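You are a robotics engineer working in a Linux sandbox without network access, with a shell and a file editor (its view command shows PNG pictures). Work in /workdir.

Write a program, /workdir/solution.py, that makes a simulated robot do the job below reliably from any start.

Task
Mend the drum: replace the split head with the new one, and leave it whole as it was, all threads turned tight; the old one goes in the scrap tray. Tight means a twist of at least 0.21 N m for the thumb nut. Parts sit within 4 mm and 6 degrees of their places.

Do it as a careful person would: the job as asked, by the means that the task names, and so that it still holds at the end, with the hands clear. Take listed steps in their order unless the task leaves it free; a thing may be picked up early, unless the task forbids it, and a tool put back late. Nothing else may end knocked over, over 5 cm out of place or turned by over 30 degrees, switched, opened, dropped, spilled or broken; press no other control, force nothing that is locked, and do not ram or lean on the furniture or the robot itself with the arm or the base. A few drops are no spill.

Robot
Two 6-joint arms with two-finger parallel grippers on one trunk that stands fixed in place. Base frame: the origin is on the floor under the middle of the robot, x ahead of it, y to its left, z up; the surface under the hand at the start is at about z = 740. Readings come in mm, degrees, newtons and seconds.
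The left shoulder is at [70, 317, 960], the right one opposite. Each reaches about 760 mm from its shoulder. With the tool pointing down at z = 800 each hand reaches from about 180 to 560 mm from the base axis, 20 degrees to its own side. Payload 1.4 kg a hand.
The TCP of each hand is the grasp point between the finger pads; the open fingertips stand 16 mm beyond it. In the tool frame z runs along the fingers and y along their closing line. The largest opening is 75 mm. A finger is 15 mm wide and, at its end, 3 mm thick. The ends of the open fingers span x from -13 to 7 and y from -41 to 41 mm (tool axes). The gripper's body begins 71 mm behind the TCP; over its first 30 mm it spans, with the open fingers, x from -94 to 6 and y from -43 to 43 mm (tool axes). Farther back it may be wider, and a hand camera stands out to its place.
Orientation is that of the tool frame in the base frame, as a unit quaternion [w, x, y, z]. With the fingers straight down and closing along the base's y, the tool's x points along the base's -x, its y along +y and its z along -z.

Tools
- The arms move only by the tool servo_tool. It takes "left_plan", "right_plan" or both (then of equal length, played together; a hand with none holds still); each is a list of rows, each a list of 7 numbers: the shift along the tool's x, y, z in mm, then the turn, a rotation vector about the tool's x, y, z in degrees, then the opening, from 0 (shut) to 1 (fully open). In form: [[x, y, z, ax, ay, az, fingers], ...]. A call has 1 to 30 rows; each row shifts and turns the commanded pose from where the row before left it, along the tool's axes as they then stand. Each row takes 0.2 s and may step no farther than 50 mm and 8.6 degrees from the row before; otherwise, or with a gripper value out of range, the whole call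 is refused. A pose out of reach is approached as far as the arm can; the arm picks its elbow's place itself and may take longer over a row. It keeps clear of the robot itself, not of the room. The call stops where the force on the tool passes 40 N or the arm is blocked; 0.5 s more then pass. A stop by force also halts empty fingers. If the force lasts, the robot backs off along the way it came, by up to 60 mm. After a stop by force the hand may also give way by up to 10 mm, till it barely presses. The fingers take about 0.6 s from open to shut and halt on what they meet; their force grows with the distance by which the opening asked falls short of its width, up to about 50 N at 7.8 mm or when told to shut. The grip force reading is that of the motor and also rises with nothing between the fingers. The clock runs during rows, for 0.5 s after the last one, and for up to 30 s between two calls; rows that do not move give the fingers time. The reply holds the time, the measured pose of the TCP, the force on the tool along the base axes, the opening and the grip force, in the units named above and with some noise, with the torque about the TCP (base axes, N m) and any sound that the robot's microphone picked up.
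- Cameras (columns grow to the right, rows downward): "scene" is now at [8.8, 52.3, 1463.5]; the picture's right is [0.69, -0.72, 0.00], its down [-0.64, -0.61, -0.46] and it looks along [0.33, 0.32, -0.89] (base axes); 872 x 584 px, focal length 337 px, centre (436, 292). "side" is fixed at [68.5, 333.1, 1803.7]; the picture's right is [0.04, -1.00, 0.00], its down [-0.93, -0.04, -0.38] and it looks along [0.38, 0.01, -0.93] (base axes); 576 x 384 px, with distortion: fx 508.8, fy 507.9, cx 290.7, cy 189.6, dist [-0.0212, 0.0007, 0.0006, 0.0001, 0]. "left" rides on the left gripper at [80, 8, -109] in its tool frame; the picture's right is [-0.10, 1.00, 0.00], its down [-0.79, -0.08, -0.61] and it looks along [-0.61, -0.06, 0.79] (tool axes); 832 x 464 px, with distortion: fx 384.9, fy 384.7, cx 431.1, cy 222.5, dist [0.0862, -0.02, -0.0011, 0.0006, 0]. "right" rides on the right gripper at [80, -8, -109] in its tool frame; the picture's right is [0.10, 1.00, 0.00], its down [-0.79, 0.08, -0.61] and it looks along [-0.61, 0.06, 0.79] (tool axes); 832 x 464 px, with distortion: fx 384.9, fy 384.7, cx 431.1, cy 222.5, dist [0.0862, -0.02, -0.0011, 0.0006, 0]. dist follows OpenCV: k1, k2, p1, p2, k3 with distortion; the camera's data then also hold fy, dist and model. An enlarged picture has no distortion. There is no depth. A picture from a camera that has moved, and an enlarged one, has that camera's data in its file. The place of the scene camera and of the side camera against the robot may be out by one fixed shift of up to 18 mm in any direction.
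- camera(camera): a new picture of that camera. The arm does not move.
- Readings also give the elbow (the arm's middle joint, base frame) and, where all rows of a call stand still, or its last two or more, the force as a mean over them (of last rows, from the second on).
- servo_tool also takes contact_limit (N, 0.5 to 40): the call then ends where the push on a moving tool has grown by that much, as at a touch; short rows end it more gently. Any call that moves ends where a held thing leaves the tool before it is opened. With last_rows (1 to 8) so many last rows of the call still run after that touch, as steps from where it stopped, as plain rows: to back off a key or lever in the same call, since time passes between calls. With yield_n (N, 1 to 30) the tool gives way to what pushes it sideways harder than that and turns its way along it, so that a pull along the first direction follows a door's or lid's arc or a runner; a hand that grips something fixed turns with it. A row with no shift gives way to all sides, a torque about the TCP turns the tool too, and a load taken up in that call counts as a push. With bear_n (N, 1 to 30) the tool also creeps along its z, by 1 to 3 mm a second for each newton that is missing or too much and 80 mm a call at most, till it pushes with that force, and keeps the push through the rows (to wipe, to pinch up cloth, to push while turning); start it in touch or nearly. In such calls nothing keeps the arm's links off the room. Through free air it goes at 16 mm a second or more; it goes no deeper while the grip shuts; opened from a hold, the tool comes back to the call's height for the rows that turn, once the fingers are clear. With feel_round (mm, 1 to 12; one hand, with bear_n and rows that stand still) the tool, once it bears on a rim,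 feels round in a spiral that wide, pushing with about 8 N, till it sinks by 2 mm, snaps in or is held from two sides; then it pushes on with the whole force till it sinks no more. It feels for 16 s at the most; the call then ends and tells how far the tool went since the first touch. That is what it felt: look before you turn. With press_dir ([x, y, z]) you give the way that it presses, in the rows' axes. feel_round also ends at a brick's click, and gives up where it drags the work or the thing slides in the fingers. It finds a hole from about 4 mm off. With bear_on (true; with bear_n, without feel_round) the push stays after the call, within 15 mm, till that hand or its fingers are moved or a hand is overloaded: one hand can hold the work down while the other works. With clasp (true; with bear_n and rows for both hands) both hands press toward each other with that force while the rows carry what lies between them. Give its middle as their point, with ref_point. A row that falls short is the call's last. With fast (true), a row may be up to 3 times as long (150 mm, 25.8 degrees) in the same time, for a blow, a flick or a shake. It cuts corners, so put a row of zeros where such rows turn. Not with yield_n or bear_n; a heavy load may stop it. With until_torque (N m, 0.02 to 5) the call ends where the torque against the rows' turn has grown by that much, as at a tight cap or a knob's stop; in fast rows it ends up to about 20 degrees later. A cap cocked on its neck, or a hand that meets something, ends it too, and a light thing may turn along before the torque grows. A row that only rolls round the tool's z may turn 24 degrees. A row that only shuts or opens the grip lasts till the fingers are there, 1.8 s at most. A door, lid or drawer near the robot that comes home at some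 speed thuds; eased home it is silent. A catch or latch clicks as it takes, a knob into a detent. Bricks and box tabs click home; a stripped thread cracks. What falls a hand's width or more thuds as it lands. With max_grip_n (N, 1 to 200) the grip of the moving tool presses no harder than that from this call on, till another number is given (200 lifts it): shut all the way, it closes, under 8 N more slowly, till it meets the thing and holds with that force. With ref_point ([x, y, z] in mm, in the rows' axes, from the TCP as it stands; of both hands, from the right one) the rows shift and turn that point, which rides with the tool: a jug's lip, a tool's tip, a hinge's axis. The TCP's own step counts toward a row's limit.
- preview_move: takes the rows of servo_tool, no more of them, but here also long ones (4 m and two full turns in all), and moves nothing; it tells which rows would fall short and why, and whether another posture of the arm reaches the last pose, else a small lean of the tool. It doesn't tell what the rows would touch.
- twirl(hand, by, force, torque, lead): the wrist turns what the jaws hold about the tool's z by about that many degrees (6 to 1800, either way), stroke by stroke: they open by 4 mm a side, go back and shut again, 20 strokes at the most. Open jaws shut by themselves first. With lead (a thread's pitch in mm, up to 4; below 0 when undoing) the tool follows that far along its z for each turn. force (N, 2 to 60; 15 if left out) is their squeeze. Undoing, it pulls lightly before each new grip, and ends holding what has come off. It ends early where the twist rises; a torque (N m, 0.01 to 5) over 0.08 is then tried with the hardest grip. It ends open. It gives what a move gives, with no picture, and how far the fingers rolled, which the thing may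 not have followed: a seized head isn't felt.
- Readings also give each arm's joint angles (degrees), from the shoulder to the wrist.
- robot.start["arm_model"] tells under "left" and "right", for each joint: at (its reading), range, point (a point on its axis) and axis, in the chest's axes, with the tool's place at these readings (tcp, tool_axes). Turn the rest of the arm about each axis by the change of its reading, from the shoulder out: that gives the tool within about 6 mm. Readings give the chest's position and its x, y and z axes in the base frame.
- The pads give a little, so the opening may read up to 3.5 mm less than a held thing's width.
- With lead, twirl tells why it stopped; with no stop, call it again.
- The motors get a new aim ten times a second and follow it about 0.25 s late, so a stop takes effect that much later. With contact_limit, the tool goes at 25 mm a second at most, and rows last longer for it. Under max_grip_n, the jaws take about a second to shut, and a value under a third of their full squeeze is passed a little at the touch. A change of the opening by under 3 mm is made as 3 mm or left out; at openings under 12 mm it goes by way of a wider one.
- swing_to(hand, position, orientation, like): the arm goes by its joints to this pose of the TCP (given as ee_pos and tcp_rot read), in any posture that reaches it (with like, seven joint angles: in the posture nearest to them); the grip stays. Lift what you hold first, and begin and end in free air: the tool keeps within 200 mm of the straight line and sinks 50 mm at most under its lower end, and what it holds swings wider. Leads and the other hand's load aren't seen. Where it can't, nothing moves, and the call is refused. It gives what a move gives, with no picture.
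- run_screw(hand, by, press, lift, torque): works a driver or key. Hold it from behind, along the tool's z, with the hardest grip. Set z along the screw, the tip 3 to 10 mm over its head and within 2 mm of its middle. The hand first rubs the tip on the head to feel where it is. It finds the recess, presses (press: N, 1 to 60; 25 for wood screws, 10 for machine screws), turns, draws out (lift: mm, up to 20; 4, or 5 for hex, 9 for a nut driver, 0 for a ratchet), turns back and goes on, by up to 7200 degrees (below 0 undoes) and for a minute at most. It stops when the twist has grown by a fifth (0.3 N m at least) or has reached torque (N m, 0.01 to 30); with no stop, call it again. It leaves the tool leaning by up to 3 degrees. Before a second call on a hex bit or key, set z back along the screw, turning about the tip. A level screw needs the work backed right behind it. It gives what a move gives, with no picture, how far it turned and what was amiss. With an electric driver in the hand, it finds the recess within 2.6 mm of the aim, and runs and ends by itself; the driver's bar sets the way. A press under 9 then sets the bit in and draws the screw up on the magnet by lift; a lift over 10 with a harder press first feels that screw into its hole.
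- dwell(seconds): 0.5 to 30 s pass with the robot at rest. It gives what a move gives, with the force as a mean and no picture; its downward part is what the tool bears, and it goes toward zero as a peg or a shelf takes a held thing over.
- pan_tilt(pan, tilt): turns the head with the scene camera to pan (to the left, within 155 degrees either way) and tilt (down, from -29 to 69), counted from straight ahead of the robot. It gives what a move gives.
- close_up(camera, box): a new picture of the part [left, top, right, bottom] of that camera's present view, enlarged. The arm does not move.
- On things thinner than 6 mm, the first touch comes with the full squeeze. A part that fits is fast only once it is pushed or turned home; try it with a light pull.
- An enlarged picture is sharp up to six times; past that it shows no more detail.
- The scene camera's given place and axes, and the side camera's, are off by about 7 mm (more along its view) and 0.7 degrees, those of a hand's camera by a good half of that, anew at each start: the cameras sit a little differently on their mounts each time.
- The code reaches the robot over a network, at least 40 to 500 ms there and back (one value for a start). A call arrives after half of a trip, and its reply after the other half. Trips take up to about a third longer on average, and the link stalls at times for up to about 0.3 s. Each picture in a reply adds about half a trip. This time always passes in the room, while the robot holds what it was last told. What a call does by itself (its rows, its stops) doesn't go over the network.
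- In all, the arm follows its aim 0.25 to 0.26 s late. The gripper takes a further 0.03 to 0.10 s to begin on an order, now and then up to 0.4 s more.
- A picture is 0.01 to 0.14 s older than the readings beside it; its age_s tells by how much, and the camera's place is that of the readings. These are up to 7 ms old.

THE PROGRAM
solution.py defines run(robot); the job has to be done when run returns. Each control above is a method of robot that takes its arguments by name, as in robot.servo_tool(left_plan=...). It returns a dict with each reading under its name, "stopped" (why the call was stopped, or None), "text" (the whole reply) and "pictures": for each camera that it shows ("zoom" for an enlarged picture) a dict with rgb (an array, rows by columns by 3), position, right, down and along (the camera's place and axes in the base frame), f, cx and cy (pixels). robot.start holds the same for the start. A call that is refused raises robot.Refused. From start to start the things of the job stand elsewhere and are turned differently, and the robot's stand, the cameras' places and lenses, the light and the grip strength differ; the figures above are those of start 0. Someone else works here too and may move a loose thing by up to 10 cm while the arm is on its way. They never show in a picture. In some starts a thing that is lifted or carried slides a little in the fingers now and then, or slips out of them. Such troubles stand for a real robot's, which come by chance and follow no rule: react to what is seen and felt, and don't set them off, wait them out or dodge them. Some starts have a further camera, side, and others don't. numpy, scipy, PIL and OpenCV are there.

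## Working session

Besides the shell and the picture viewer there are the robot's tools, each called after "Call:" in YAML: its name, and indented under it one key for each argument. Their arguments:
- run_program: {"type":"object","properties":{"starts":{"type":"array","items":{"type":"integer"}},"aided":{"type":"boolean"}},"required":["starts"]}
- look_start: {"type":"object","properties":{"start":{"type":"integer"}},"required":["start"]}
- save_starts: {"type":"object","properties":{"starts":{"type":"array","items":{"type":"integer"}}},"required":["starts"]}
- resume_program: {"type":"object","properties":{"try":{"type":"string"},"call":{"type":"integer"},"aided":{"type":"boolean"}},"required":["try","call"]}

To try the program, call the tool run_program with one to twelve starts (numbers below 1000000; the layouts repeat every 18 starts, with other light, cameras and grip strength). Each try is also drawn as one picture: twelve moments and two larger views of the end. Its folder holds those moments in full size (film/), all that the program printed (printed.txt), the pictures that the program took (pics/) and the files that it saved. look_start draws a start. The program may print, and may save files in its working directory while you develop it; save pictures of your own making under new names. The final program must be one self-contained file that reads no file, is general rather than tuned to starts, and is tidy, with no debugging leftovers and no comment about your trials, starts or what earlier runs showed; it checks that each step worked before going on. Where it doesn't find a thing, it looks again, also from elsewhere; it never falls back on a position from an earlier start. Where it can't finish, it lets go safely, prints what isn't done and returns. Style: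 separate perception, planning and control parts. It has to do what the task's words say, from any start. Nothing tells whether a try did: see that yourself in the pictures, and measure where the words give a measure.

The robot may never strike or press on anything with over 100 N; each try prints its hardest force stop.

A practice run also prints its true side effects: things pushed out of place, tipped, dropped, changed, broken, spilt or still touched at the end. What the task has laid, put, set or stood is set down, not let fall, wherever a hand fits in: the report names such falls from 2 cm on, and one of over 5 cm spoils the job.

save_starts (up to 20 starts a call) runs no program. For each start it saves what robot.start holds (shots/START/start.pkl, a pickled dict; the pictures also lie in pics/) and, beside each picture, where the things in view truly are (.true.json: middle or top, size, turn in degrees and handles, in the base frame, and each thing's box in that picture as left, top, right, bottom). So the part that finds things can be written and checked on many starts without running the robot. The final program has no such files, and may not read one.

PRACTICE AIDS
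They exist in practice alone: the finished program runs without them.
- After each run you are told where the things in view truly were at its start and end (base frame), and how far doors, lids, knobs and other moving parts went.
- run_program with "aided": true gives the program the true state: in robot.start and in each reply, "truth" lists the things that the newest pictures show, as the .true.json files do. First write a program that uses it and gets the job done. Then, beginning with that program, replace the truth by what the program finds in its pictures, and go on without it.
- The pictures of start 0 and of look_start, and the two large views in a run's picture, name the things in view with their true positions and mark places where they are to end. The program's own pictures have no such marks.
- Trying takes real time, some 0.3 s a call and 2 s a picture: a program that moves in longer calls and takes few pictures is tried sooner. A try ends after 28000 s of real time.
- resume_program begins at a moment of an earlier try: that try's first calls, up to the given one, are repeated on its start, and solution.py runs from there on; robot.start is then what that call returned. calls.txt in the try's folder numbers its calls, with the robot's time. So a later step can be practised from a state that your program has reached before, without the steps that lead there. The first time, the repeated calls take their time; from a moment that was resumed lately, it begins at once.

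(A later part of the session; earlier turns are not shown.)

Call:
run_program:
  starts: [264,265,266,267,268,269,270,271,272,273,274,275]

```text
start 264: the program ran to its end; ended at 2276 s after 1264 calls; force stops 0; side effects: none; picture: runs/040_start264/film.png
truly, at the start (base frame, mm): new head middle [703.0, 87.0, 779.0], turned -151.0 degrees; drum hoop middle [417.0, 7.0, 821.0], turned -135.0 degrees; thumb nut middle [417.0, -92.0, 831.0], turned -135.0 degrees; thumb nut middle [516.0, 7.0, 831.0], turned -135.0 degrees; thumb nut middle [417.0, 106.0, 831.0], turned -135.0 degrees; thumb nut middle [318.0, 7.0, 831.0], turned -135.0 degrees; split head middle [417.0, 7.0, 809.0], turned -135.0 degrees; scrap tray top [247.0, -248.0, 744.0], turned -139.0 degrees; small drum shell middle [417.0, 7.0, 783.0], turned -135.0 degrees; scrap tray middle [247.0, -248.0, 755.0], turned -139.0 degrees; leaflet middle [592.0, -331.0, 873.0], turned -134.0 degrees
truly, at the end (base frame, mm): new head middle [404.0, 14.0, 809.0], turned 175.0 degrees; drum hoop middle [403.0, 15.0, 821.0], turned -138.0 degrees; thumb nut middle [400.0, -84.0, 830.0], turned 172.0 degrees; thumb nut middle [504.0, 9.0, 830.0], turned 114.0 degrees; thumb nut middle [411.0, 113.0, 830.0], turned 138.0 degrees; thumb nut middle [306.0, 20.0, 830.0], turned 134.0 degrees; split head middle [242.0, -280.0, 752.0], turned -171.0 degrees; scrap tray top [247.0, -248.0, 744.0], turned -139.0 degrees; scrap tray middle [247.0, -248.0, 755.0], turned -139.0 degrees
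Trying again: the third nut is not seen where it was
The drum is mended.

start 265: the program ran to its end; ended at 2992 s after 1294 calls; force stops 0; side effects: none; picture: runs/040_start265/film.png
truly, at the start (base frame, mm): new head middle [722.0, 194.0, 779.0], turned -140.0 degrees; drum hoop middle [417.0, 7.0, 821.0], turned -135.0 degrees; thumb nut middle [417.0, -92.0, 831.0], turned -135.0 degrees; thumb nut middle [516.0, 7.0, 831.0], turned -135.0 degrees; thumb nut middle [417.0, 106.0, 831.0], turned -135.0 degrees; thumb nut middle [318.0, 7.0, 831.0], turned -135.0 degrees; split head middle [417.0, 7.0, 809.0], turned -135.0 degrees; scrap tray top [225.0, -284.0, 744.0], turned -132.0 degrees; small drum shell middle [417.0, 7.0, 783.0], turned -135.0 degrees; scrap tray middle [225.0, -284.0, 755.0], turned -132.0 degrees; leaflet middle [708.0, -251.0, 873.0], turned -131.0 degrees
truly, at the end (base frame, mm): new head middle [422.0, 10.0, 809.0], turned -161.0 degrees; drum hoop middle [421.0, 10.0, 821.0], turned -137.0 degrees; thumb nut middle [419.0, -88.0, 830.0], turned 115.0 degrees; thumb nut middle [521.0, 7.0, 830.0], turned 163.0 degrees; thumb nut middle [426.0, 110.0, 830.0], turned 23.0 degrees; thumb nut middle [324.0, 15.0, 830.0], turned -157.0 degrees; split head middle [228.0, -312.0, 752.0], turned -177.0 degrees; scrap tray top [225.0, -284.0, 744.0], turned -132.0 degrees; scrap tray middle [225.0, -284.0, 755.0], turned -132.0 degrees
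Trying again: the third nut is not seen where it was
The drum is mended.

start 266: the program ran to its end; ended at 1155 s after 663 calls; force stops 0; side effects: none; picture: runs/040_start266/film.png
truly, at the start (base frame, mm): new head middle [648.0, 164.0, 779.0], turned -116.0 degrees; drum hoop middle [417.0, 7.0, 821.0], turned -135.0 degrees; thumb nut middle [417.0, -92.0, 831.0], turned -135.0 degrees; thumb nut middle [516.0, 7.0, 831.0], turned -135.0 degrees; thumb nut middle [417.0, 106.0, 831.0], turned -135.0 degrees; thumb nut middle [318.0, 7.0, 831.0], turned -135.0 degrees; split head middle [417.0, 7.0, 809.0], turned -135.0 degrees; scrap tray top [327.0, -246.0, 744.0], turned -127.0 degrees; small drum shell middle [417.0, 7.0, 783.0], turned -135.0 degrees; scrap tray middle [327.0, -246.0, 755.0], turned -127.0 degrees
truly, at the end (base frame, mm): new head middle [418.0, 2.0, 809.0], turned -128.0 degrees; drum hoop middle [359.0, -606.0, 752.0], turned 131.0 degrees; thumb nut middle [482.0, -137.0, 758.0], turned -99.0 degrees; thumb nut middle [605.0, -44.0, 758.0], turned -109.0 degrees; thumb nut middle [485.0, 148.0, 758.0], turned -104.0 degrees; thumb nut middle [508.0, 209.0, 758.0], turned -120.0 degrees; split head middle [337.0, -220.0, 752.0], turned -131.0 degrees; scrap tray top [327.0, -246.0, 744.0], turned -127.0 degrees
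Trying again: the hoop is not seen where it was
Trying again: no arm can take the hoop
Trying again: no arm can take the hoop
Trying again: no arm can take the hoop
Trying again: no arm can take the hoop
Trying again: no arm can take the hoop
Trying again: no arm can take the hoop
Trying again: no arm can take the hoop
Trying again: no arm can take the hoop
Stopped because no arm can take the hoop. Not done: put the hoop back, put the thumb nuts back, tighten the thumb nuts, leave the drum in its place, see that all is in its place.

start 267: the program ran to its end; ended at 2493 s after 1338 calls; force stops 0; side effects: none; picture: runs/040_start267/film.png
truly, at the start (base frame, mm): new head middle [669.0, 97.0, 779.0], turned -127.0 degrees; drum hoop middle [417.0, 7.0, 821.0], turned -135.0 degrees; thumb nut middle [417.0, -92.0, 831.0], turned -135.0 degrees; thumb nut middle [516.0, 7.0, 831.0], turned -135.0 degrees; thumb nut middle [417.0, 106.0, 831.0], turned -135.0 degrees; thumb nut middle [318.0, 7.0, 831.0], turned -135.0 degrees; split head middle [417.0, 7.0, 809.0], turned -135.0 degrees; scrap tray top [249.0, -262.0, 744.0], turned -125.0 degrees; scrap tray middle [249.0, -262.0, 755.0], turned -125.0 degrees; small drum shell middle [417.0, 7.0, 783.0], turned -135.0 degrees; leaflet middle [734.0, -228.0, 873.0], turned -136.0 degrees
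truly, at the end (base frame, mm): new head middle [428.0, 16.0, 809.0], turned -161.0 degrees; drum hoop middle [426.0, 17.0, 821.0], turned -132.0 degrees; thumb nut middle [433.0, -82.0, 830.0], turned 177.0 degrees; thumb nut middle [527.0, 21.0, 830.0], turned 158.0 degrees; thumb nut middle [423.0, 115.0, 830.0], turned 142.0 degrees; thumb nut middle [329.0, 12.0, 830.0], turned 152.0 degrees; split head middle [236.0, -285.0, 752.0], turned 175.0 degrees; scrap tray top [249.0, -262.0, 744.0], turned -125.0 degrees; scrap tray middle [249.0, -262.0, 755.0], turned -125.0 degrees
Trying again: the second nut is not seen where it was
Trying again: the second nut is not seen where it was
The drum is mended.

start 268: the program ran to its end; ended at 2286 s after 1242 calls; force stops 0; side effects: none; picture: runs/040_start268/film.png
truly, at the start (base frame, mm): new head middle [711.0, 149.0, 779.0], turned -158.0 degrees; drum hoop middle [417.0, 7.0, 821.0], turned -135.0 degrees; thumb nut middle [417.0, -92.0, 831.0], turned -135.0 degrees; thumb nut middle [516.0, 7.0, 831.0], turned -135.0 degrees; thumb nut middle [417.0, 106.0, 831.0], turned -135.0 degrees; thumb nut middle [318.0, 7.0, 831.0], turned -135.0 degrees; split head middle [417.0, 7.0, 809.0], turned -135.0 degrees; scrap tray top [313.0, -261.0, 744.0], turned -133.0 degrees; scrap tray middle [313.0, -261.0, 755.0], turned -133.0 degrees; small drum shell middle [417.0, 7.0, 783.0], turned -135.0 degrees; leaflet middle [668.0, -307.0, 873.0], turned -133.0 degrees
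truly, at the end (base frame, mm): new head middle [421.0, 6.0, 809.0], turned 154.0 degrees; drum hoop middle [419.0, 7.0, 821.0], turned -137.0 degrees; thumb nut middle [418.0, -92.0, 830.0], turned -163.0 degrees; thumb nut middle [520.0, 3.0, 830.0], turned 144.0 degrees; thumb nut middle [425.0, 105.0, 830.0], turned 59.0 degrees; thumb nut middle [322.0, 10.0, 830.0], turned 142.0 degrees; split head middle [312.0, -233.0, 752.0], turned -117.0 degrees; scrap tray top [313.0, -261.0, 744.0], turned -133.0 degrees; scrap tray middle [313.0, -261.0, 755.0], turned -133.0 degrees
Trying again: the second nut is not seen where it was
The drum is mended.

start 269: the program ran to its end; ended at 1997 s after 1126 calls; force stops 0; side effects: none; picture: runs/040_start269/film.png
truly, at the start (base frame, mm): new head middle [685.0, 50.0, 779.0], turned -103.0 degrees; drum hoop middle [382.0, -99.0, 821.0], turned -135.0 degrees; thumb nut middle [382.0, -198.0, 831.0], turned -135.0 degrees; thumb nut middle [481.0, -99.0, 831.0], turned -135.0 degrees; thumb nut middle [382.0, 0.0, 831.0], turned -135.0 degrees; thumb nut middle [283.0, -99.0, 831.0], turned -135.0 degrees; split head middle [382.0, -99.0, 809.0], turned -135.0 degrees; scrap tray top [230.0, -413.0, 744.0], turned -140.0 degrees; small drum shell middle [382.0, -99.0, 783.0], turned -135.0 degrees; scrap tray middle [230.0, -413.0, 755.0], turned -140.0 degrees; leaflet middle [689.0, -321.0, 873.0], turned -136.0 degrees
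truly, at the end (base frame, mm): new head middle [377.0, -77.0, 809.0], turned -141.0 degrees; drum hoop middle [378.0, -77.0, 821.0], turned -137.0 degrees; thumb nut middle [373.0, -177.0, 830.0], turned 179.0 degrees; thumb nut middle [477.0, -83.0, 830.0], turned 72.0 degrees; thumb nut middle [382.0, 21.0, 830.0], turned -146.0 degrees; thumb nut middle [279.0, -74.0, 830.0], turned -59.0 degrees; split head middle [252.0, -400.0, 752.0], turned -167.0 degrees; scrap tray top [230.0, -413.0, 744.0], turned -140.0 degrees; scrap tray middle [230.0, -413.0, 755.0], turned -140.0 degrees
The drum is mended.

start 270: the program ran to its end; ended at 1947 s after 1129 calls; force stops 0; side effects: none; picture: runs/040_start270/film.png
truly, at the start (base frame, mm): new head middle [545.0, 660.0, 779.0], turned -63.0 degrees; drum hoop middle [390.0, 350.0, 821.0], turned -90.0 degrees; thumb nut middle [460.0, 280.0, 831.0], turned -90.0 degrees; thumb nut middle [460.0, 420.0, 831.0], turned -90.0 degrees; thumb nut middle [320.0, 420.0, 831.0], turned -90.0 degrees; thumb nut middle [320.0, 280.0, 831.0], turned -90.0 degrees; split head middle [390.0, 350.0, 809.0], turned -90.0 degrees; scrap tray top [451.0, 56.0, 744.0], turned -92.0 degrees; scrap tray middle [451.0, 56.0, 755.0], turned -92.0 degrees; small drum shell middle [390.0, 350.0, 783.0], turned -90.0 degrees
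truly, at the end (base frame, mm): new head middle [382.0, 351.0, 809.0], turned -7.0 degrees; drum hoop middle [381.0, 351.0, 821.0], turned -92.0 degrees; thumb nut middle [449.0, 278.0, 830.0], turned 22.0 degrees; thumb nut middle [453.0, 418.0, 830.0], turned -178.0 degrees; thumb nut middle [313.0, 422.0, 830.0], turned 9.0 degrees; thumb nut middle [309.0, 282.0, 830.0], turned -135.0 degrees; split head middle [470.0, 82.0, 752.0], turned -137.0 degrees; scrap tray top [451.0, 57.0, 744.0], turned -92.0 degrees; small drum shell middle [381.0, 350.0, 783.0], turned -92.0 degrees
The drum is mended.

start 271: the program ran to its end; ended at 2610 s after 1387 calls; force stops 0; side effects: none; picture: runs/040_start271/film.png
truly, at the start (base frame, mm): new head middle [609.0, 120.0, 779.0], turned -131.0 degrees; drum hoop middle [417.0, 7.0, 821.0], turned -135.0 degrees; thumb nut middle [417.0, -92.0, 831.0], turned -135.0 degrees; thumb nut middle [516.0, 7.0, 831.0], turned -135.0 degrees; thumb nut middle [417.0, 106.0, 831.0], turned -135.0 degrees; thumb nut middle [318.0, 7.0, 831.0], turned -135.0 degrees; split head middle [417.0, 7.0, 809.0], turned -135.0 degrees; scrap tray top [258.0, -286.0, 744.0], turned -137.0 degrees; scrap tray middle [258.0, -286.0, 755.0], turned -137.0 degrees; small drum shell middle [417.0, 7.0, 783.0], turned -135.0 degrees
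truly, at the end (base frame, mm): new head middle [415.0, 16.0, 809.0], turned 171.0 degrees; drum hoop middle [415.0, 17.0, 821.0], turned -145.0 degrees; thumb nut middle [397.0, -80.0, 830.0], turned 112.0 degrees; thumb nut middle [512.0, -1.0, 830.0], turned 139.0 degrees; thumb nut middle [433.0, 115.0, 830.0], turned -69.0 degrees; thumb nut middle [318.0, 35.0, 830.0], turned 26.0 degrees; split head middle [251.0, -317.0, 752.0], turned -165.0 degrees; scrap tray top [258.0, -286.0, 744.0], turned -137.0 degrees; scrap tray middle [258.0, -286.0, 755.0], turned -137.0 degrees
The drum is mended.

start 272: the program ran to its end; ended at 2514 s after 1414 calls; force stops 0; side effects: none; picture: runs/040_start272/film.png
truly, at the start (base frame, mm): new head middle [409.0, 398.0, 779.0], turned -10.0 degrees; drum hoop middle [488.0, 64.0, 821.0], turned -45.0 degrees; thumb nut middle [587.0, 64.0, 831.0], turned -45.0 degrees; thumb nut middle [488.0, 163.0, 831.0], turned -45.0 degrees; thumb nut middle [389.0, 64.0, 831.0], turned -45.0 degrees; thumb nut middle [488.0, -35.0, 831.0], turned -45.0 degrees; split head middle [488.0, 64.0, 809.0], turned -45.0 degrees; scrap tray top [739.0, -88.0, 744.0], turned -42.0 degrees; small drum shell middle [488.0, 64.0, 783.0], turned -45.0 degrees
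truly, at the end (base frame, mm): new head middle [490.0, 68.0, 809.0], turned -46.0 degrees; drum hoop middle [491.0, 69.0, 821.0], turned -55.0 degrees; thumb nut middle [586.0, 50.0, 830.0], turned -174.0 degrees; thumb nut middle [506.0, 165.0, 830.0], turned 60.0 degrees; thumb nut middle [391.0, 85.0, 830.0], turned 162.0 degrees; thumb nut middle [471.0, -30.0, 830.0], turned -71.0 degrees; split head middle [773.0, -85.0, 752.0], turned -13.0 degrees; scrap tray top [739.0, -88.0, 744.0], turned -42.0 degrees; head rest middle [409.0, 398.0, 762.0], turned -10.0 degrees; harmonica middle [-202.0, -739.0, 860.0], turned 125.0 degrees
The drum is mended.

start 273: the program ran to its end; ended at 2262 s after 1277 calls; force stops 0; side effects: none; picture: runs/040_start273/film.png
truly, at the start (base frame, mm): new head middle [689.0, 92.0, 779.0], turned -117.0 degrees; drum hoop middle [417.0, 7.0, 821.0], turned -135.0 degrees; thumb nut middle [417.0, -92.0, 831.0], turned -135.0 degrees; thumb nut middle [516.0, 7.0, 831.0], turned -135.0 degrees; thumb nut middle [417.0, 106.0, 831.0], turned -135.0 degrees; thumb nut middle [318.0, 7.0, 831.0], turned -135.0 degrees; split head middle [417.0, 7.0, 809.0], turned -135.0 degrees; scrap tray top [243.0, -276.0, 744.0], turned -144.0 degrees; scrap tray middle [243.0, -276.0, 755.0], turned -144.0 degrees; small drum shell middle [417.0, 7.0, 783.0], turned -135.0 degrees
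truly, at the end (base frame, mm): new head middle [418.0, 9.0, 809.0], turned -165.0 degrees; drum hoop middle [416.0, 9.0, 821.0], turned -145.0 degrees; thumb nut middle [401.0, -88.0, 830.0], turned 154.0 degrees; thumb nut middle [516.0, -8.0, 830.0], turned 141.0 degrees; thumb nut middle [436.0, 107.0, 830.0], turned -49.0 degrees; thumb nut middle [321.0, 27.0, 830.0], turned 109.0 degrees; split head middle [238.0, -306.0, 752.0], turned -174.0 degrees; scrap tray top [243.0, -276.0, 744.0], turned -144.0 degrees; scrap tray middle [243.0, -276.0, 755.0], turned -144.0 degrees
The drum is mended.

start 274: the program ran to its end; ended at 2441 s after 1236 calls; force stops 0; side effects: none; picture: runs/040_start274/film.png
truly, at the start (base frame, mm): new head middle [641.0, 64.0, 779.0], turned -154.0 degrees; drum hoop middle [382.0, -28.0, 821.0], turned -135.0 degrees; thumb nut middle [382.0, -127.0, 831.0], turned -135.0 degrees; thumb nut middle [481.0, -28.0, 831.0], turned -135.0 degrees; thumb nut middle [382.0, 71.0, 831.0], turned -135.0 degrees; thumb nut middle [283.0, -28.0, 831.0], turned -135.0 degrees; split head middle [382.0, -28.0, 809.0], turned -135.0 degrees; scrap tray top [262.0, -305.0, 744.0], turned -161.0 degrees; small drum shell middle [382.0, -28.0, 783.0], turned -135.0 degrees; scrap tray middle [262.0, -305.0, 755.0], turned -161.0 degrees
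truly, at the end (base frame, mm): new head middle [400.0, -22.0, 809.0], turned -166.0 degrees; drum hoop middle [401.0, -22.0, 821.0], turned -144.0 degrees; thumb nut middle [385.0, -121.0, 830.0], turned -123.0 degrees; thumb nut middle [498.0, -39.0, 830.0], turned 165.0 degrees; thumb nut middle [417.0, 74.0, 830.0], turned 132.0 degrees; thumb nut middle [303.0, -7.0, 830.0], turned 154.0 degrees; split head middle [257.0, -335.0, 752.0], turned -138.0 degrees; scrap tray top [262.0, -305.0, 744.0], turned -161.0 degrees; scrap tray middle [262.0, -305.0, 755.0], turned -161.0 degrees
Trying again: stopped in row 10 (right hand): the held thing left the tool; the commanded pose is now the measured one
The drum is mended.

start 275: the program ran to its end; ended at 2000 s after 1127 calls; force stops 0; side effects: none; picture: runs/040_start275/film.png
truly, at the start (base frame, mm): new head middle [682.0, 12.0, 779.0], turned -157.0 degrees; drum hoop middle [346.0, -64.0, 821.0], turned -135.0 degrees; thumb nut middle [346.0, -163.0, 831.0], turned -135.0 degrees; thumb nut middle [445.0, -64.0, 831.0], turned -135.0 degrees; thumb nut middle [346.0, 35.0, 831.0], turned -135.0 degrees; thumb nut middle [247.0, -64.0, 831.0], turned -135.0 degrees; split head middle [346.0, -64.0, 809.0], turned -135.0 degrees; scrap tray top [295.0, -348.0, 744.0], turned -123.0 degrees; small drum shell middle [346.0, -64.0, 783.0], turned -135.0 degrees; scrap tray middle [295.0, -348.0, 755.0], turned -123.0 degrees; leaflet middle [672.0, -327.0, 873.0], turned -136.0 degrees
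truly, at the end (base frame, mm): new head middle [349.0, -65.0, 809.0], turned 164.0 degrees; drum hoop middle [350.0, -64.0, 821.0], turned -135.0 degrees; thumb nut middle [350.0, -163.0, 830.0], turned 172.0 degrees; thumb nut middle [449.0, -64.0, 830.0], turned 59.0 degrees; thumb nut middle [350.0, 35.0, 830.0], turned 164.0 degrees; thumb nut middle [251.0, -64.0, 830.0], turned 54.0 degrees; split head middle [303.0, -380.0, 752.0], turned -117.0 degrees; scrap tray top [295.0, -348.0, 744.0], turned -123.0 degrees; scrap tray middle [295.0, -348.0, 755.0], turned -123.0 degrees
The drum is mended.
```

```bash
cd /workdir && ls runs/040_start266 && cat runs/040_start266/printed.txt | head -20 && tail -60 runs/040_start266/calls.txt | cut -c1-150
```

```text
calls.txt
film
film.png
pics
printed.txt
solution.py
Trying again: the hoop is not seen where it was
Trying again: no arm can take the hoop
Trying again: no arm can take the hoop
Trying again: no arm can take the hoop
Trying again: no arm can take the hoop
Trying again: no arm can take the hoop
Trying again: no arm can take the hoop
Trying again: no arm can take the hoop
Trying again: no arm can take the hoop
Stopped because no arm can take the hoop. Not done: put the hoop back, put the thumb nuts back, tighten the thumb nuts, leave the drum in its place, see that all is in its place.
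604 1098.1 s close_up
605 1100.2 s pan_tilt
606 1100.4 s close_up
607 1100.7 s close_up
608 1102.2 s pan_tilt
609 1102.4 s close_up
610 1102.8 s close_up
611 1104.4 s pan_tilt
612 1104.6 s close_up
613 1106.2 s pan_tilt
614 1106.4 s close_up
615 1108.2 s servo_tool
616 1109.2 s servo_tool
617 1111.0 s pan_tilt
618 1111.2 s close_up
619 1113.3 s pan_tilt
620 1113.5 s close_up
621 1115.6 s pan_tilt
622 1115.9 s close_up
623 1116.2 s close_up
624 1117.8 s pan_tilt
625 1118.0 s close_up
626 1118.3 s close_up
627 1119.9 s pan_tilt
628 1120.2 s close_up
629 1121.8 s pan_tilt
630 1122.0 s close_up
631 1123.7 s servo_tool
632 1124.6 s servo_tool
633 1126.4 s pan_tilt
634 1126.6 s close_up
635 1128.7 s pan_tilt
636 1128.9 s close_up
637 1131.1 s pan_tilt
638 1131.3 s close_up
639 1131.6 s close_up
640 1133.2 s pan_tilt
641 1133.4 s close_up
642 1133.8 s close_up
643 1135.4 s pan_tilt
644 1135.6 s close_up
645 1137.2 s pan_tilt
646 1137.4 s close_up
647 1139.1 s servo_tool
648 1140.0 s servo_tool
649 1141.9 s pan_tilt
650 1142.0 s close_up
651 1144.2 s pan_tilt
652 1144.4 s close_up
653 1146.5 s pan_tilt
654 1146.8 s close_up
655 1147.1 s close_up
656 1148.7 s pan_tilt
657 1148.8 s close_up
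658 1149.2 s close_up
659 1150.8 s pan_tilt
660 1151.0 s close_up
661 1152.6 s pan_tilt
662 1152.8 s close_up
663 1154.5 s servo_tool
```

View /workdir/runs/040_start266/film.png

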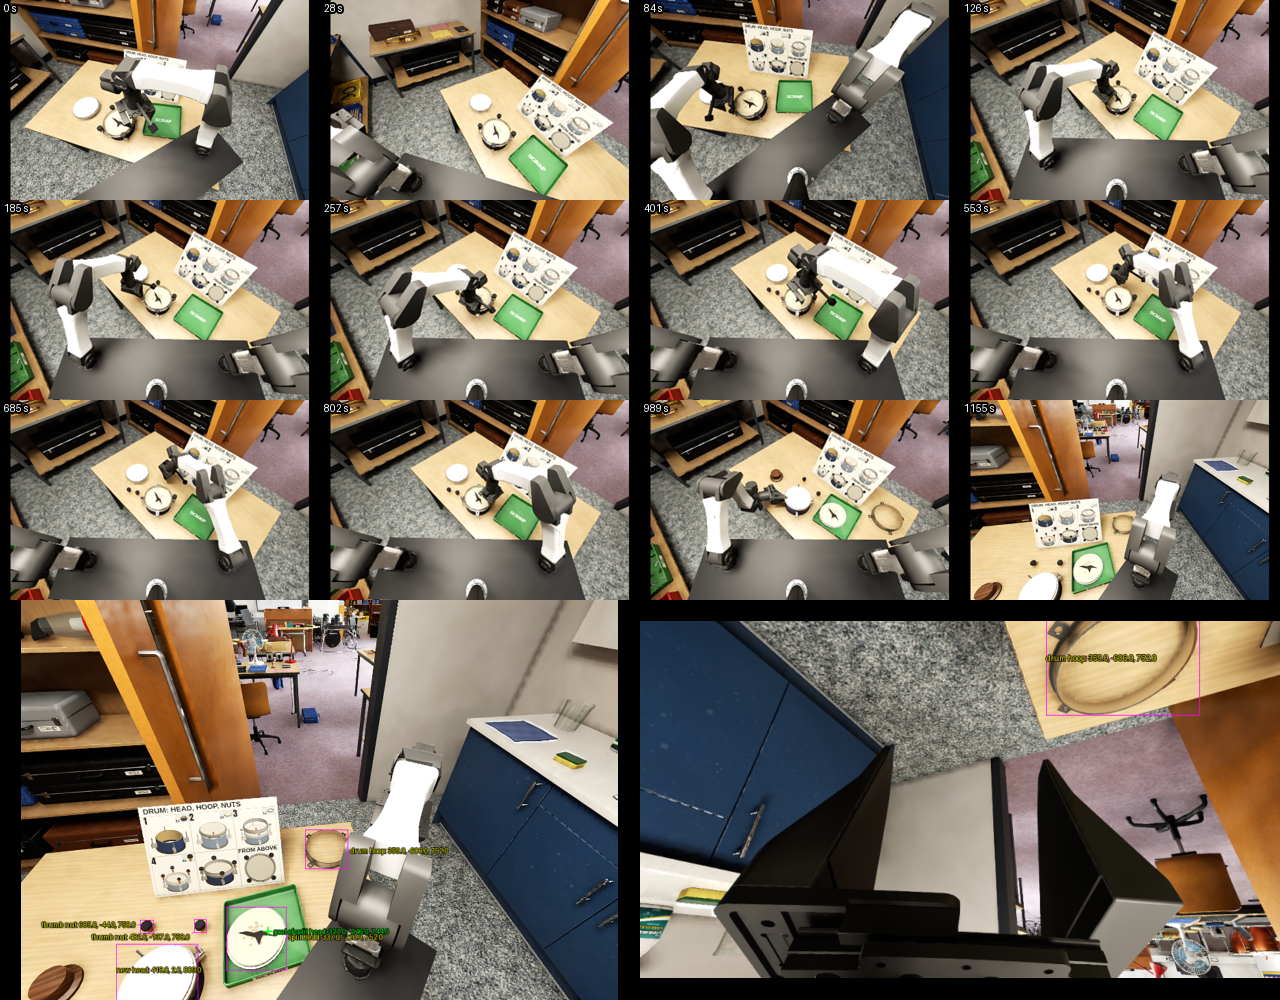

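```bash
cd /workdir && cat src/75_hoop.py && grep -n "^def \|^class " src/45_plans.py
```

```text
# ======================================================================================
# The job: the hoop
# ======================================================================================

class HoopWork:
    """Carries the hoop by a pinch on its wall."""

    def __init__(self, crew, side):
        self.crew, self.world, self.eyes = crew, crew.world, crew.eyes
        self.arm = crew.take_arm(side)

    def enter(self, grip):
        """Bring the open fingers round the hoop's wall, however it lies; returns the hoop's pose."""
        arm, world = self.arm, self.world
        arm.travel(arm.joints(world.pose("hoop") @ shift(z=35) @ grip), HOOP_CLEAR)
        self.eyes.confirm(arm, "drum" if "hoop" in world.fitted else "hoop")
        arm.settle(world.pose("hoop") @ grip, 6, free=True)
        return world.pose("hoop")

    def take(self, grip):
        """Pinch the hoop and lift it clear of the rods."""
        arm, world = self.arm, self.world
        world.missed.append(world.pose("hoop") @ grip)
        hoop = self.enter(grip)
        arm.hold("hoop", shift(y=arm.miss(hoop @ grip)[1]) @ inv(arm.tool) @ hoop)
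        world.remove("hoop")
        rise = 38
        if flat_distance(hoop[:3, 3], world.place("drum")[:3, 3]) < 2 * ROD_CIRCLE:
            rise = max(rise, TABLE + ROD_TOP + 35 - apply(hoop, HOOP.rim)[:, 2].min())
            world.touch()
        arm.hoist(rise, 4, opening=0, free=True)
        self.eyes.check_load(arm)
        world.missed.clear()

    def let_go(self):
        self.arm.relax()
        self.arm.unload()
        self.arm.glide(shift(z=40) @ self.arm.tool, step=10, opening=HOOP_CLEAR)

    def slide_home(self, grip):
        """Slide the finished drum by its hoop toward the place from which it has crept."""
        arm, world = self.arm, self.world
        self.enter(grip)
        arm.grip(0)
        goal = world.place("home") @ inv(world.place("drum")) @ arm.tool
        moved = inv(arm.tool) @ world.place("drum")
        arm.glide(goal, step=3)
        note('SLIDE miss', arm.miss(goal), arm.force)  #DBG
        world.estimator.put("drum", arm.tool @ moved)
        world.touch()
        self.let_go()

    def set_down(self, spot):
        arm = self.arm
        arm.travel(arm.joints(shift(z=25) @ spot @ inv(arm.load_pose)))
        self.eyes.check_load(arm)
        if not arm.lower(spot @ inv(arm.load_pose)):
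            raise Mishap("the hoop did not meet the table")
        self.world.stand("hoop", levelled(arm.tool @ arm.load_pose, TABLE))
        self.let_go()
        self.eyes.confirm(arm, "hoop")

    def offset(self, quarter):
        """The held hoop's pose in the drum's frame."""
        return inv(self.world.place("drum") @ quarter) @ self.arm.tool @ self.arm.load_pose

    def measure(self, quarter):
        """Where each hole of the held hoop is against the foot of its rod."""
        arm = self.arm
        if arm.width < 1 or not self.eyes.sight(arm):
            self.eyes.check_load(arm)
            self.eyes.look(arm, "drum")
        return np.array([(self.offset(quarter) @ rod_pose(i) - rod_pose(i))[:3, 3] for i in range(4)])

    def put_on(self, quarter):
        """Thread the four ears over the rods; where they rest on the tips, other turns of the hoop are tried too."""
        arm, world, lead = self.arm, self.world, np.eye(4)
        turns = itertools.cycle([quarter @ turn(z=yaw) for yaw in (0, 1.5, -1.5, 0)])

        def goal(height):
            return world.place("drum", height) @ quarter @ lead @ inv(arm.load_pose)

        self.eyes.look(self.eyes.scene, "drum")
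        arm.travel(arm.joints(goal(ROD_TOP + 25)))
        self.eyes.check_load(arm)
        self.measure(quarter)
        for attempt in range(12):
            arm.glide(goal(ROD_TOP + 8), step=3)
            miss = self.offset(quarter)
            holes = self.measure(quarter)
            note('HOVER', attempt, holes.ravel(), 'miss', miss[:2, 3], round(heading(miss[:, 0]), 1))  #DBG
            if np.linalg.norm(holes[:, :2], axis=1).max() < 1.6 + 0.15 * attempt:
                arm.glide(goal(ROD_TOP - 3), step=2)
                arm.wind(goal(ROD_TOP - 3), ROD_TOP - HOOP_SEAT + 1, 1.5 + 0.1 * attempt, 2)
                world.touch()
                holes = self.measure(quarter)
                note('DOWN', attempt, holes.ravel(), arm.force)  #DBG
                if holes[:, 2].max() < ROD_TOP - 8 and holes[:, 2].mean() < HOOP_SEAT + 5:
                    world.fitted["hoop"] = SEATS["hoop"]
                    self.let_go()
                    return
                quarter = next(turns)
            lead = lead @ upright(-0.7 * miss[0, 3], -0.7 * miss[1, 3], 0, -0.7 * heading(miss[:, 0]))
            arm.glide(goal(ROD_TOP + 25), step=6)
        raise Mishap("the hoop does not go over the rods")
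14:def nut_grip(foot, azimuth, lean):
18:def held_lean(load_pose):
23:def setting(shape, load_pose, tool, place):
29:def carrying(load_pose, place, azimuth):
35:class Pinch:
53:class Strokes:
61:def plan_strokes(world, reaches, i):
77:def pinch_ease(world, reach, name, pinches):
93:def plan_slip(world, reach, i, load_pose, least=1.5):
105:def plan_fetch(world, reaches, i):
119:def plan_righting(world, reaches, name):
134:def plan_any_pinch(world, reaches, name):
149:def plan_nut_order(world, reaches, side, rods, crosswise=False):
160:def plan_view(reach, mount, target, turned=0.0, distance=250.0, lean=10.0):
172:def free_places(world, radius, height, near, keep_out=()):
188:def spots(reach, places, grips, width, apart=80.0):
201:def nut_spots(world, reach, load_pose, near, keep_out):
212:def fetchable_first(world, reaches, i, options):
226:def roomy_spots(world, reach, shape, load_pose, tool):
236:def plan_laying(world, reaches, reach, name, load_pose, tool):
258:def hoop_grips(lean):
265:def hoop_ease(reach, poses, ignore):
269:def hoop_merit(world, reach, poses, eye):
276:def quarter_merits(world, reach, grips, eye):
282:def plan_hoop_quarter(world, reach, grip, eye):
286:def hoop_takes(world, reach, eye):
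299:def plan_hoop_take(world, reaches, eye):
308:class SideGrip:
330:def tray_edge(world, grip):
337:def head_stations(world, where, grip):
351:def plan_side_grip(world, reach, roll, where):
368:def plan_head_move(world, reaches, source, target):
379:def plan_nudge(world, reaches, side, head):
393:def plan_hoop_spot(world, reaches, side, grip, start):
408:def plan_hoop(world, reaches, eye):
422:def later_room(world, reaches, eye):
```

```bash
cd /workdir && sed -n 250,306p src/45_plans.py && sed -n 390,434p src/45_plans.py && cat src/65_crew.py
```

```text
# --- the hoop

HOOP_CLEAR = 24.0                       # opening at which the fingers pass on both sides of the hoop's wall
FITTED = ("drum", "hoop's wall", "ear", *(f"knob {i}" for i in range(4)))


def hoop_grips(lean):
    """Tool poses in the hoop's frame that pinch its wall from above between two ears, the best first."""
    at = shift(HOOP_WALL, 0, 10.5 + 5 * np.sin(np.radians(lean)))
    return np.array([quarter @ turn(z=45 + aside) @ at @ tool_turn(way, lean) @ shift(*-TIPS)
                     for aside in (0, -15, 15) for way in (90, -90) for quarter in QUARTERS])


def hoop_ease(reach, poses, ignore):
    return np.minimum(reach.ease(poses, HOOP_CLEAR, ignore), reach.ease(shift(z=45) @ poses, HOOP_CLEAR, ignore))


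def hoop_merit(world, reach, poses, eye):
    """How well tool poses suit the hoop on the drum: they are free, and the scene camera sees past the arm."""
    ease = hoop_ease(reach, poses, (*FITTED, "hoop"))
    hidden = reach.hidden_share(shift(z=25) @ poses, apply(world.place("drum", ROD_TOP), HOOP.rim), eye)
    return np.where(ease > 5, ease - 30 * hidden, -np.inf)


def quarter_merits(world, reach, grips, eye):
    """The merit of each grip for each quarter turn of the hoop on the drum; its former turn is preferred."""
    drum = world.place("drum", HOOP_SEAT)
    return np.array([hoop_merit(world, reach, drum @ quarter @ grips, eye) - 8 * (k > 0) for k, quarter in enumerate(QUARTERS)])


def plan_hoop_quarter(world, reach, grip, eye):
    return QUARTERS[quarter_merits(world, reach, grip[None], eye).argmax()]


def hoop_takes(world, reach, eye):
    """Yields (cost, grip) for each lean at which a hand can take the hoop from where it lies and work at the drum."""
    hoop = world.pose("hoop")
    ignore = ("hoop", *FITTED) if world.ground(hoop[:3, 3]) > HEAD_SEAT else ("hoop",)
    for lean in (0, 15, 30):
        grips = hoop_grips(lean)
        ease = np.minimum(hoop_ease(reach, hoop @ grips, ignore), reach.ease(hoop @ shift(z=35) @ grips, HOOP_CLEAR, ignore))
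        merit = quarter_merits(world, reach, grips, eye).max(0) + np.minimum(ease - 8, 0) - np.arange(len(grips)) / 16
        merit = np.where(ease < 3, -np.inf, merit - 12 * world.misses(hoop @ grips))
        if merit.max() > -np.inf:
            yield lean / 3 - merit.max() / 2, grips[merit.argmax()]


def plan_hoop_take(world, reaches, eye):
    """(side, grip) for taking the hoop; None if no arm can."""
    options = [(cost, reach.side, grip) for reach in reaches for cost, grip in hoop_takes(world, reach, eye)]
    note('  hoop take', [(round(o[0]), o[1][0]) for o in options])  #DBG
    return min(options, key=lambda option: option[0])[1:] if options else None


# --- the heads
    return min(options, key=lambda option: option[0])[1:] if options else None


def plan_hoop_spot(world, reaches, side, grip, start):
    """(cost, pose) of the place on the table where a hand, coming from a tool pose, parks the hoop so that it least
    hinders the change of heads."""
    carrier = next(reach for reach in reaches if reach.side == side).holding(rim_balls(HOOP, inv(grip)))
    places = free_places(world, EAR_REACH - 12, HOOP_HEIGHT, world.place("drum")[:3, 3])
    found = spots(carrier, places, lambda place: [upright(*place, yaw) @ grip for yaw in range(0, 360, 20)], HOOP_CLEAR)
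    options = [(np.inf, None)]
    for rank, (_, (T, *_)) in enumerate(itertools.islice(found, 3)):
        cost = 2 * rank + 60 * (not carrier.goes_plainly(start, shift(z=25) @ T))
        world.stand("hoop's place", T @ inv(grip))
        options.append((cost + sum(plan_head_move(world, reaches, *way)[0] for way in HEAD_WAYS), T @ inv(grip)))
        world.remove("hoop's place")
    return min(options, key=lambda option: option[0])


def plan_hoop(world, reaches, eye):
    """(cost, side, grip, the hoop's pose on the table) for parking the hoop; all but the cost are None if no arm can."""
    options, hoop = [(np.inf, None, None, None)], world.pose("hoop")
    for reach in reaches:
        for cost, grip in hoop_takes(world, reach, eye):
            with world.without("hoop"):
                more, spot = plan_hoop_spot(world, reaches, reach.side, grip, shift(z=60) @ hoop @ grip)
            options += [(cost + more, reach.side, grip, spot)] * (spot is not None)
            if any(option[1] == reach.side for option in options) and min(option[0] for option in options) < 16:
                break
    note('  hoop options', [(round(o[0]), o[1][0], o[3][:2, 3].round()) for o in options[1:]])  #DBG
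    return min(options, key=lambda option: option[0])


def later_room(world, reaches, eye):
    """Balls for the room that the parked hoop, the hands and the heads will need as the heads are changed."""
    balls, spot = [np.zeros((0, 4))], plan_hoop(world, reaches, eye)[3]
    if spot is not None:
        world.stand("hoop's place", spot)
        balls.append([*spot[:3, 3], EAR_REACH])
    for way in HEAD_WAYS:
        for where, grip in zip(way, filter(None, plan_head_move(world, reaches, *way)[1:])):
            reach = next(reach for reach in reaches if reach.side == grip.side)
            balls += list(reach.balls(reach.joints(np.array(head_stations(world, where, grip)[0])), HEAD_CLEAR))
            note('  head plan', where, grip.side, grip.roll, grip.azimuth, grip.pitch)  #DBG
    world.remove("hoop's place")
    return np.vstack(balls)


# ======================================================================================
# Control: both arms together
# ======================================================================================

class Crew:
    """Both arms and the cameras. One arm works at a time while the other is parked at its side."""

    def __init__(self, robot):
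        self.robot, self.world = robot, World()
        self.arms = {side: Arm(robot, side, self.world) for side in ("left", "right")}
        self.scene = SceneCamera(robot)
        self.eyes = Eyes(self.world, self.scene, list(self.arms.values()))
        self.arm, self.calibrated = None, set()

    @property
    def load(self):
        return self.arm and self.arm.load

    @property
    def reaches(self):
        """Of both arms, as they are with empty hands."""
        return [arm.reach.holding() for arm in self.arms.values()]

    @property
    def eye(self):
        """Where the scene camera is when it faces the drum."""
        return apply(turn(z=heading(self.world.place("drum")[:3, 3]) - self.scene.first[0]), self.scene.lens.pose[:3, 3])

    def park(self, arm):
        goal = PARKED * [1 if arm.name == "left" else -1, 1, 1, 1, 1, 1]
        if np.abs(arm.aim - goal).max() > 3:
            if "drum" not in self.world.estimator.slots:
                arm.travel(np.r_[arm.aim[0], goal[1:]], rest=0)
            arm.travel(goal, rest=0)
        points = np.array([arm.kin.base, *arm.kin.frames(arm.q)[0], arm.tool[:3, 3]])
        balls = np.vstack([np.linspace(a, b, 4) for a, b in zip(points[1:3], points[2:4])] + [points[[0, 4, 5]]])
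        for other in self.arms.values():
            if other is not arm:
                other.reach.other_arm = np.column_stack([balls, np.full(len(balls), 65)])

    def take_arm(self, side):
        """Make one arm the working one."""
        self.park(self.arms["right" if side == "left" else "left"])
        self.arm = self.arms[side]
        if side not in self.calibrated:
            self.calibrate(self.arm)
        return self.arm

    def overview(self, pan, tilt):
        """A picture of the table from above; pan counts from the way in which the head first looked."""
        self.scene.turn_to(self.scene.first[0] + pan, tilt)
        pic = self.scene.picture()
        box = glare_box(pic)
        return self.scene.picture(box) if box else pic

    def overviews(self):
        """Pictures of the table from one place after another, with the arms out of the way."""
        for arm in self.arms.values():
            self.park(arm)
        yield self.overview(0, 60)
        if "side" in self.robot.start["pictures"]:
            yield head_picture(self.robot.camera(camera="side")["pictures"]["side"])
        for pan, tilt in ((25, 52), (-25, 52), (55, 45), (-55, 45)):
            yield self.overview(pan, tilt)

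    def survey(self):
        """Find the drum, the new head, the tray, the leaflet and the table's top."""
        world = self.world
        for pic in self.overviews():
            drum = find_drum(pic, pic.pose)
            if drum is None:
                continue
            colours = Colours(pic, pic.pose, drum)
            head, tray = find_new_head(pic, pic.pose, colours, drum), find_tray(pic, pic.pose, colours)
            if head is not None and tray is not None:
                break
        else:
            raise Mishap("the drum, the new head and the tray are not all seen")
        round_things = [(drum, 118, 105), (head, 100, 47)]
        table, leaflet = map_table(pic, pic.pose, colours, round_things)
        bounds = TopView.within(table_corners(table))
        for pan in (35, -35):
            pic = self.overview(pan, 58)
            table |= bounds & map_table(pic, pic.pose, Colours(pic, pic.pose, drum), round_things)[0]
        world.table, world.leaflet = distance_from(~table), distance_from(leaflet)
        world.corners, world.surveyed = table_corners(table), drum[:3, 3]
        world.estimator.put("drum", drum, (20, 20, 2))
        world.estimator.put("tray", tray, (20, 20, 2))
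        world.stand("new head", levelled(head, TABLE + NEW_HEAD_LEVEL), (20, 20, 2))
        for mark in ("survey", "home"):
            world.estimator.mark(mark, "drum")
        for name in ("drum", "new head", "tray"):
            self.eyes.look(self.scene, name)

    def calibrate(self, arm):
        """Learn where the camera sits against the fingers, and the arm's errors from views round the drum."""
        views, fingers_seen = 0, False
        for turned, lean, distance in ((0, 10, 320), (50, 20, 260), (90, 0, 260), (0, 40, 250), (-50, 20, 260), (-90, 0, 260)):
            q = plan_view(arm.reach, arm.mount, self.world.place("drum", 80)[:3, 3], turned, distance, lean)
            if q is None:
                continue
            arm.travel(q, Arm.FULL_WIDTH)
            if not fingers_seen:
                fit = locate(arm.picture(masked=False), Fingers(arm.width), inv(arm.given_mounts[0]),
                             np.diag(np.square([4, 4, 4, 0.3, 0.3, 0.3])))
                note('fingers', fit.support, untwist(inv(arm.given_mounts[0]) @ inv(fit.T)))  #DBG
                fingers_seen = fit.holds(0.5)
                arm.mount = inv(fit.T) if fingers_seen else arm.mount
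            views += fingers_seen and self.eyes.look(arm, "drum")
        if views < 3:
            raise Mishap(f"the {arm.name} hand's camera does not find the drum")
        self.calibrated.add(arm.name)
        note('errors', self.world.estimator.x[self.world.estimator.slots[arm.name]][:18], 'drum', self.world.place("drum")[:2, 3])  #DBG

    def viewers(self, point, distance=320.0, lean=10.0):
        """Yields the scene camera and then, if the hands are empty, their cameras looking at a point from several sides."""
        if not self.load:
            self.park(self.arm)
        yield self.scene
        for side in sorted(self.calibrated, key=lambda side: side != self.arm.name) if not self.load else ():
            for turned in (0, 60, -60):
                q = plan_view(self.arms[side].reach, self.arms[side].mount, point, turned, distance, lean)
                if q is not None:
                    self.take_arm(side).travel(q, Arm.FULL_WIDTH)
                    yield self.arm

    def find(self, name):
        """Look for a level thing near its last place and then widely, from one place after another."""
        return any(self.eyes.look(viewer, name, self.eyes.view_of(viewer, name, margin))
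                   for viewer in self.viewers(self.world.place(name, 40)[:3, 3])
                   for margin in ((25, 130) if viewer is self.scene else (25,)))

    def fitted_pose(self, name):
        """The pose in the drum's frame of a part on the drum, seen with the hands clear; None if it is not there."""
        for viewer in itertools.islice(self.viewers(self.world.place("drum", 80)[:3, 3], 300, 30), 2):
            T = self.eyes.fitted_pose(viewer, name)
            if T is not None:
                return T
        return None

    def find_lost(self, name):
        """Find a part that is not where it was: back on the drum, or lying somewhere round its last place."""
        world, last = self.world, middle_of(SHAPES[name], self.world.lost[name])
        if flat_distance(last, (world.place("drum") @ SEATS[name])[:3, 3]) < 45 and near_seat(name, self.fitted_pose(name)):
            world.fitted[name] = shift(z=THREAD * (name in NUTS)) @ SEATS[name]
        else:
            near = np.r_[last[:2], TABLE + world.ground(last) + 15]
            if not any(self.eyes.search(viewer, name, near, radius) for viewer in self.viewers(near)
                       for radius in ((130, 400) if viewer is self.scene else (160,))):
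                raise Unfinished(f"the {name} is not found any more")
            world.just_found.add(name)
        del world.lost[name]

    def recover(self):
        """Back away from whatever went wrong and look at everything again."""
        arm, world = self.arm, self.world
        world.touch()
        with contextlib.suppress(Mishap):
            arm.relax()
        if arm.load and not arm.gripping:
            world.lose(arm.load, arm.tool @ arm.load_pose)
            arm.unload()
        with contextlib.suppress(Mishap):
            arm.back_off()
        self.find("drum")
        if self.load:
            return
        for name in ("tray", *world.standing):
            if name in AS_FOUND:
                self.eyes.look(self.scene, name)
            elif not isinstance(SHAPES[name], Block) and not world.toppled(name):
                self.find(name)
        for name in set(NUTS) & set(world.fitted):
            if world.fitted[name][2, 3] > NUT_SEAT + THREAD - 1 and not near_seat(name, self.fitted_pose(name)):
                world.lose(name, world.pose(name))
        for name in list(world.lost):
            self.find_lost(name)

    def put_aside(self):
        """Set whatever the working hand holds down, tilted as it is: on a free part of the table, or else right below."""
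        arm, world, shape = self.arm, self.world, SHAPES[self.load]
        held = arm.tool @ arm.load_pose
        below = rested(shape, held, TABLE + world.ground(held[:3, 3])) @ inv(arm.load_pose)
        T = next(roomy_spots(world, arm.reach, shape, arm.load_pose, arm.tool), [below])[0]
        arm.travel(arm.joints(shift(z=25) @ T))
        with contextlib.suppress(Mishap):
            arm.lower(T)
        arm.relax()
        world.lay(arm.load, arm.tool @ arm.load_pose)
        arm.unload()
```

```bash
cd /workdir && ls runs/040_start266/pics | grep -v json | tail -130 | tr '\n' ' '; echo; awk '$1>=440 && $1<=560 {printf "%s:%s:%s ", $1,$2,substr($4,1,5)}' runs/040_start266/calls.txt; ls dev
```

```text
317_right.png 322_right.png 327_right.png 333_right.png 338_right.png 343_right.png 349_right.png 354_right.png 359_right.png 364_right.png 370_right.png 375_right.png 380_right.png 386_right.png 391_right.png 396_right.png 402_zoom.png 403_right.png 407_zoom.png 412_right.png 415_right.png 418_right.png 421_right.png 424_zoom.png 429_right.png 434_right.png 439_right.png 444_right.png 450_right.png 455_right.png 460_right.png 465_right.png 471_right.png 476_right.png 481_right.png 487_zoom.png 488_right.png 491_zoom.png 497_right.png 500_right.png 503_right.png 507_right.png 511_right.png 514_zoom.png 519_right.png 521_right.png 527_right.png 529_zoom.png 532_right.png 533_right.png 543_zoom.png 546_left.png 549_left.png 551_left.png 556_left.png 558_zoom.png 561_left.png 562_left.png 563_zoom.png 565_left.png 566_left.png 567_zoom.png 579_zoom.png 582_right.png 584_zoom.png 591_zoom.png 593_zoom.png 595_zoom.png 596_zoom.png 598_zoom.png 599_zoom.png 601_zoom.png 603_zoom.png 604_zoom.png 609_zoom.png 611_zoom.png 613_zoom.png 614_zoom.png 616_zoom.png 617_zoom.png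 619_zoom.png 621_zoom.png 625_zoom.png 627_zoom.png 629_zoom.png 630_zoom.png 632_zoom.png 633_zoom.png 635_zoom.png 637_zoom.png 641_zoom.png 643_zoom.png 645_zoom.png 646_zoom.png 648_zoom.png 649_zoom.png 651_zoom.png 653_zoom.png 657_zoom.png 659_zoom.png 661_zoom.png 662_zoom.png 665_zoom.png 666_zoom.png 668_zoom.png 670_zoom.png 674_zoom.png 676_zoom.png 678_zoom.png 679_zoom.png 681_zoom.png 682_zoom.png 684_zoom.png 686_zoom.png 690_zoom.png 692_zoom.png 694_zoom.png 695_zoom.png 697_zoom.png 698_zoom.png 700_zoom.png 702_zoom.png 706_zoom.png 708_zoom.png 710_zoom.png 711_zoom.png 713_zoom.png 714_zoom.png 716_zoom.png 718_zoom.png 
440:838.6:servo 441:838.8:close 442:842.0:servo 443:843.1:servo 444:844.2:servo 445:846.3:servo 446:846.5:camer 447:852.8:swing 448:858.2:servo 449:858.4:camer 450:860.9:servo 451:865.1:servo 452:865.2:camer 453:866.6:swing 454:876.6:servo 455:877.7:servo 456:877.9:camer 457:881.3:servo 458:882.2:servo 459:884.5:servo 460:884.7:camer 461:886.0:swing 462:888.8:servo 463:889.0:close 464:891.6:swing 465:899.2:servo 466:901.3:servo 467:901.5:camer 468:904.0:servo 469:904.1:camer 470:906.8:servo 471:908.9:servo 472:910.6:servo 473:911.7:servo 474:914.0:servo 475:914.2:camer 476:916.1:pan_t 477:916.3:close 478:917.6:swing 479:924.0:servo 480:924.2:camer 481:924.9:camer 482:927.8:servo 483:929.1:servo 484:930.1:servo 485:933.7:servo 486:935.8:servo 487:937.7:servo 488:938.6:swing 489:942.3:servo 490:942.5:close 491:944.4:swing 492:950.7:servo 493:950.9:camer 494:952.7:swing 495:958.0:servo 496:958.2:camer 497:961.1:servo 498:961.2:camer 499:964.3:servo 500:966.2:servo 501:967.3:servo 502:969.8:servo 503:970.0:camer 504:971.9:pan_t 505:972.0:close 506:973.6:swing 507:977.9:servo 508:978.1:camer 509:978.6:camer 510:979.1:close 511:982.1:servo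 512:982.3:camer 513:982.8:camer 514:983.3:close 515:985.9:servo 516:987.8:servo 517:988.9:servo 518:990.0:servo 519:991.5:servo 520:994.1:servo 521:996.0:servo 522:997.7:servo 523:998.6:swing 524:1004.8:servo 525:1005.0:close 526:1007.2:swing 527:1011.1:servo 528:1011.3:camer 529:1013.8:pan_t 530:1014.0:close 531:1015.5:servo 532:1016.6:servo 533:1018.7:servo 534:1019.6:swing 535:1022.5:servo 536:1024.4:pan_t 537:1024.5:close 538:1026.7:pan_t 539:1026.9:close 540:1029.1:pan_t 541:1029.3:close 542:1029.6:close 543:1031.2:pan_t 544:1031.3:close 545:1031.9:close 546:1033.7:pan_t 547:1034.0:close 548:1035.6:pan_t 549:1035.8:close 550:1040.4:close 551:1045.8:servo 552:1046.9:servo 553:1048.8:pan_t 554:1049.0:close 555:1051.2:pan_t 556:1051.4:close 557:1053.5:pan_t 558:1053.8:close 559:1054.1:close 560:1055.7:pan_t calls.py
ck.py
cmd.py
creep.py
devlib.py
e1.py
e10.py
e11.py
e12.py
e2.py
e3.py
e4.py
e5.py
e6.py
e7.py
e8.py
e9.py
explib.py
explib2.py
fall.py
fall.sh
fall_nut.py
h1.py
helix.py
kin.py
lib3.py
lib4.py
lint.py
maps.pkl
mc_any.py
mc_nut.py
mock.py
mock2.py
mock2.sh
mockall.sh
model0.py
mont.py
near.py
off.py
p1.py
p2.py
p3.py
p4.py
p5.py
p6.py
pic.py
pics.py
r1.py
s1.py
s2.py
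s3.py
s4.py
sweeps.py
t1.py
t2.py
t3.py
t4.py
t5.py
t6.py
t7.py
t8.py
t9.py
t_swing.py
tight.py
tools.py
track.py
vis.py
x_drop.py
x_jam.py
x_proof.py
x_provoke.py
x_release.py
x_resume.py
x_tip.py
x_topple.py
x_torque.py
x_torque2.py
```

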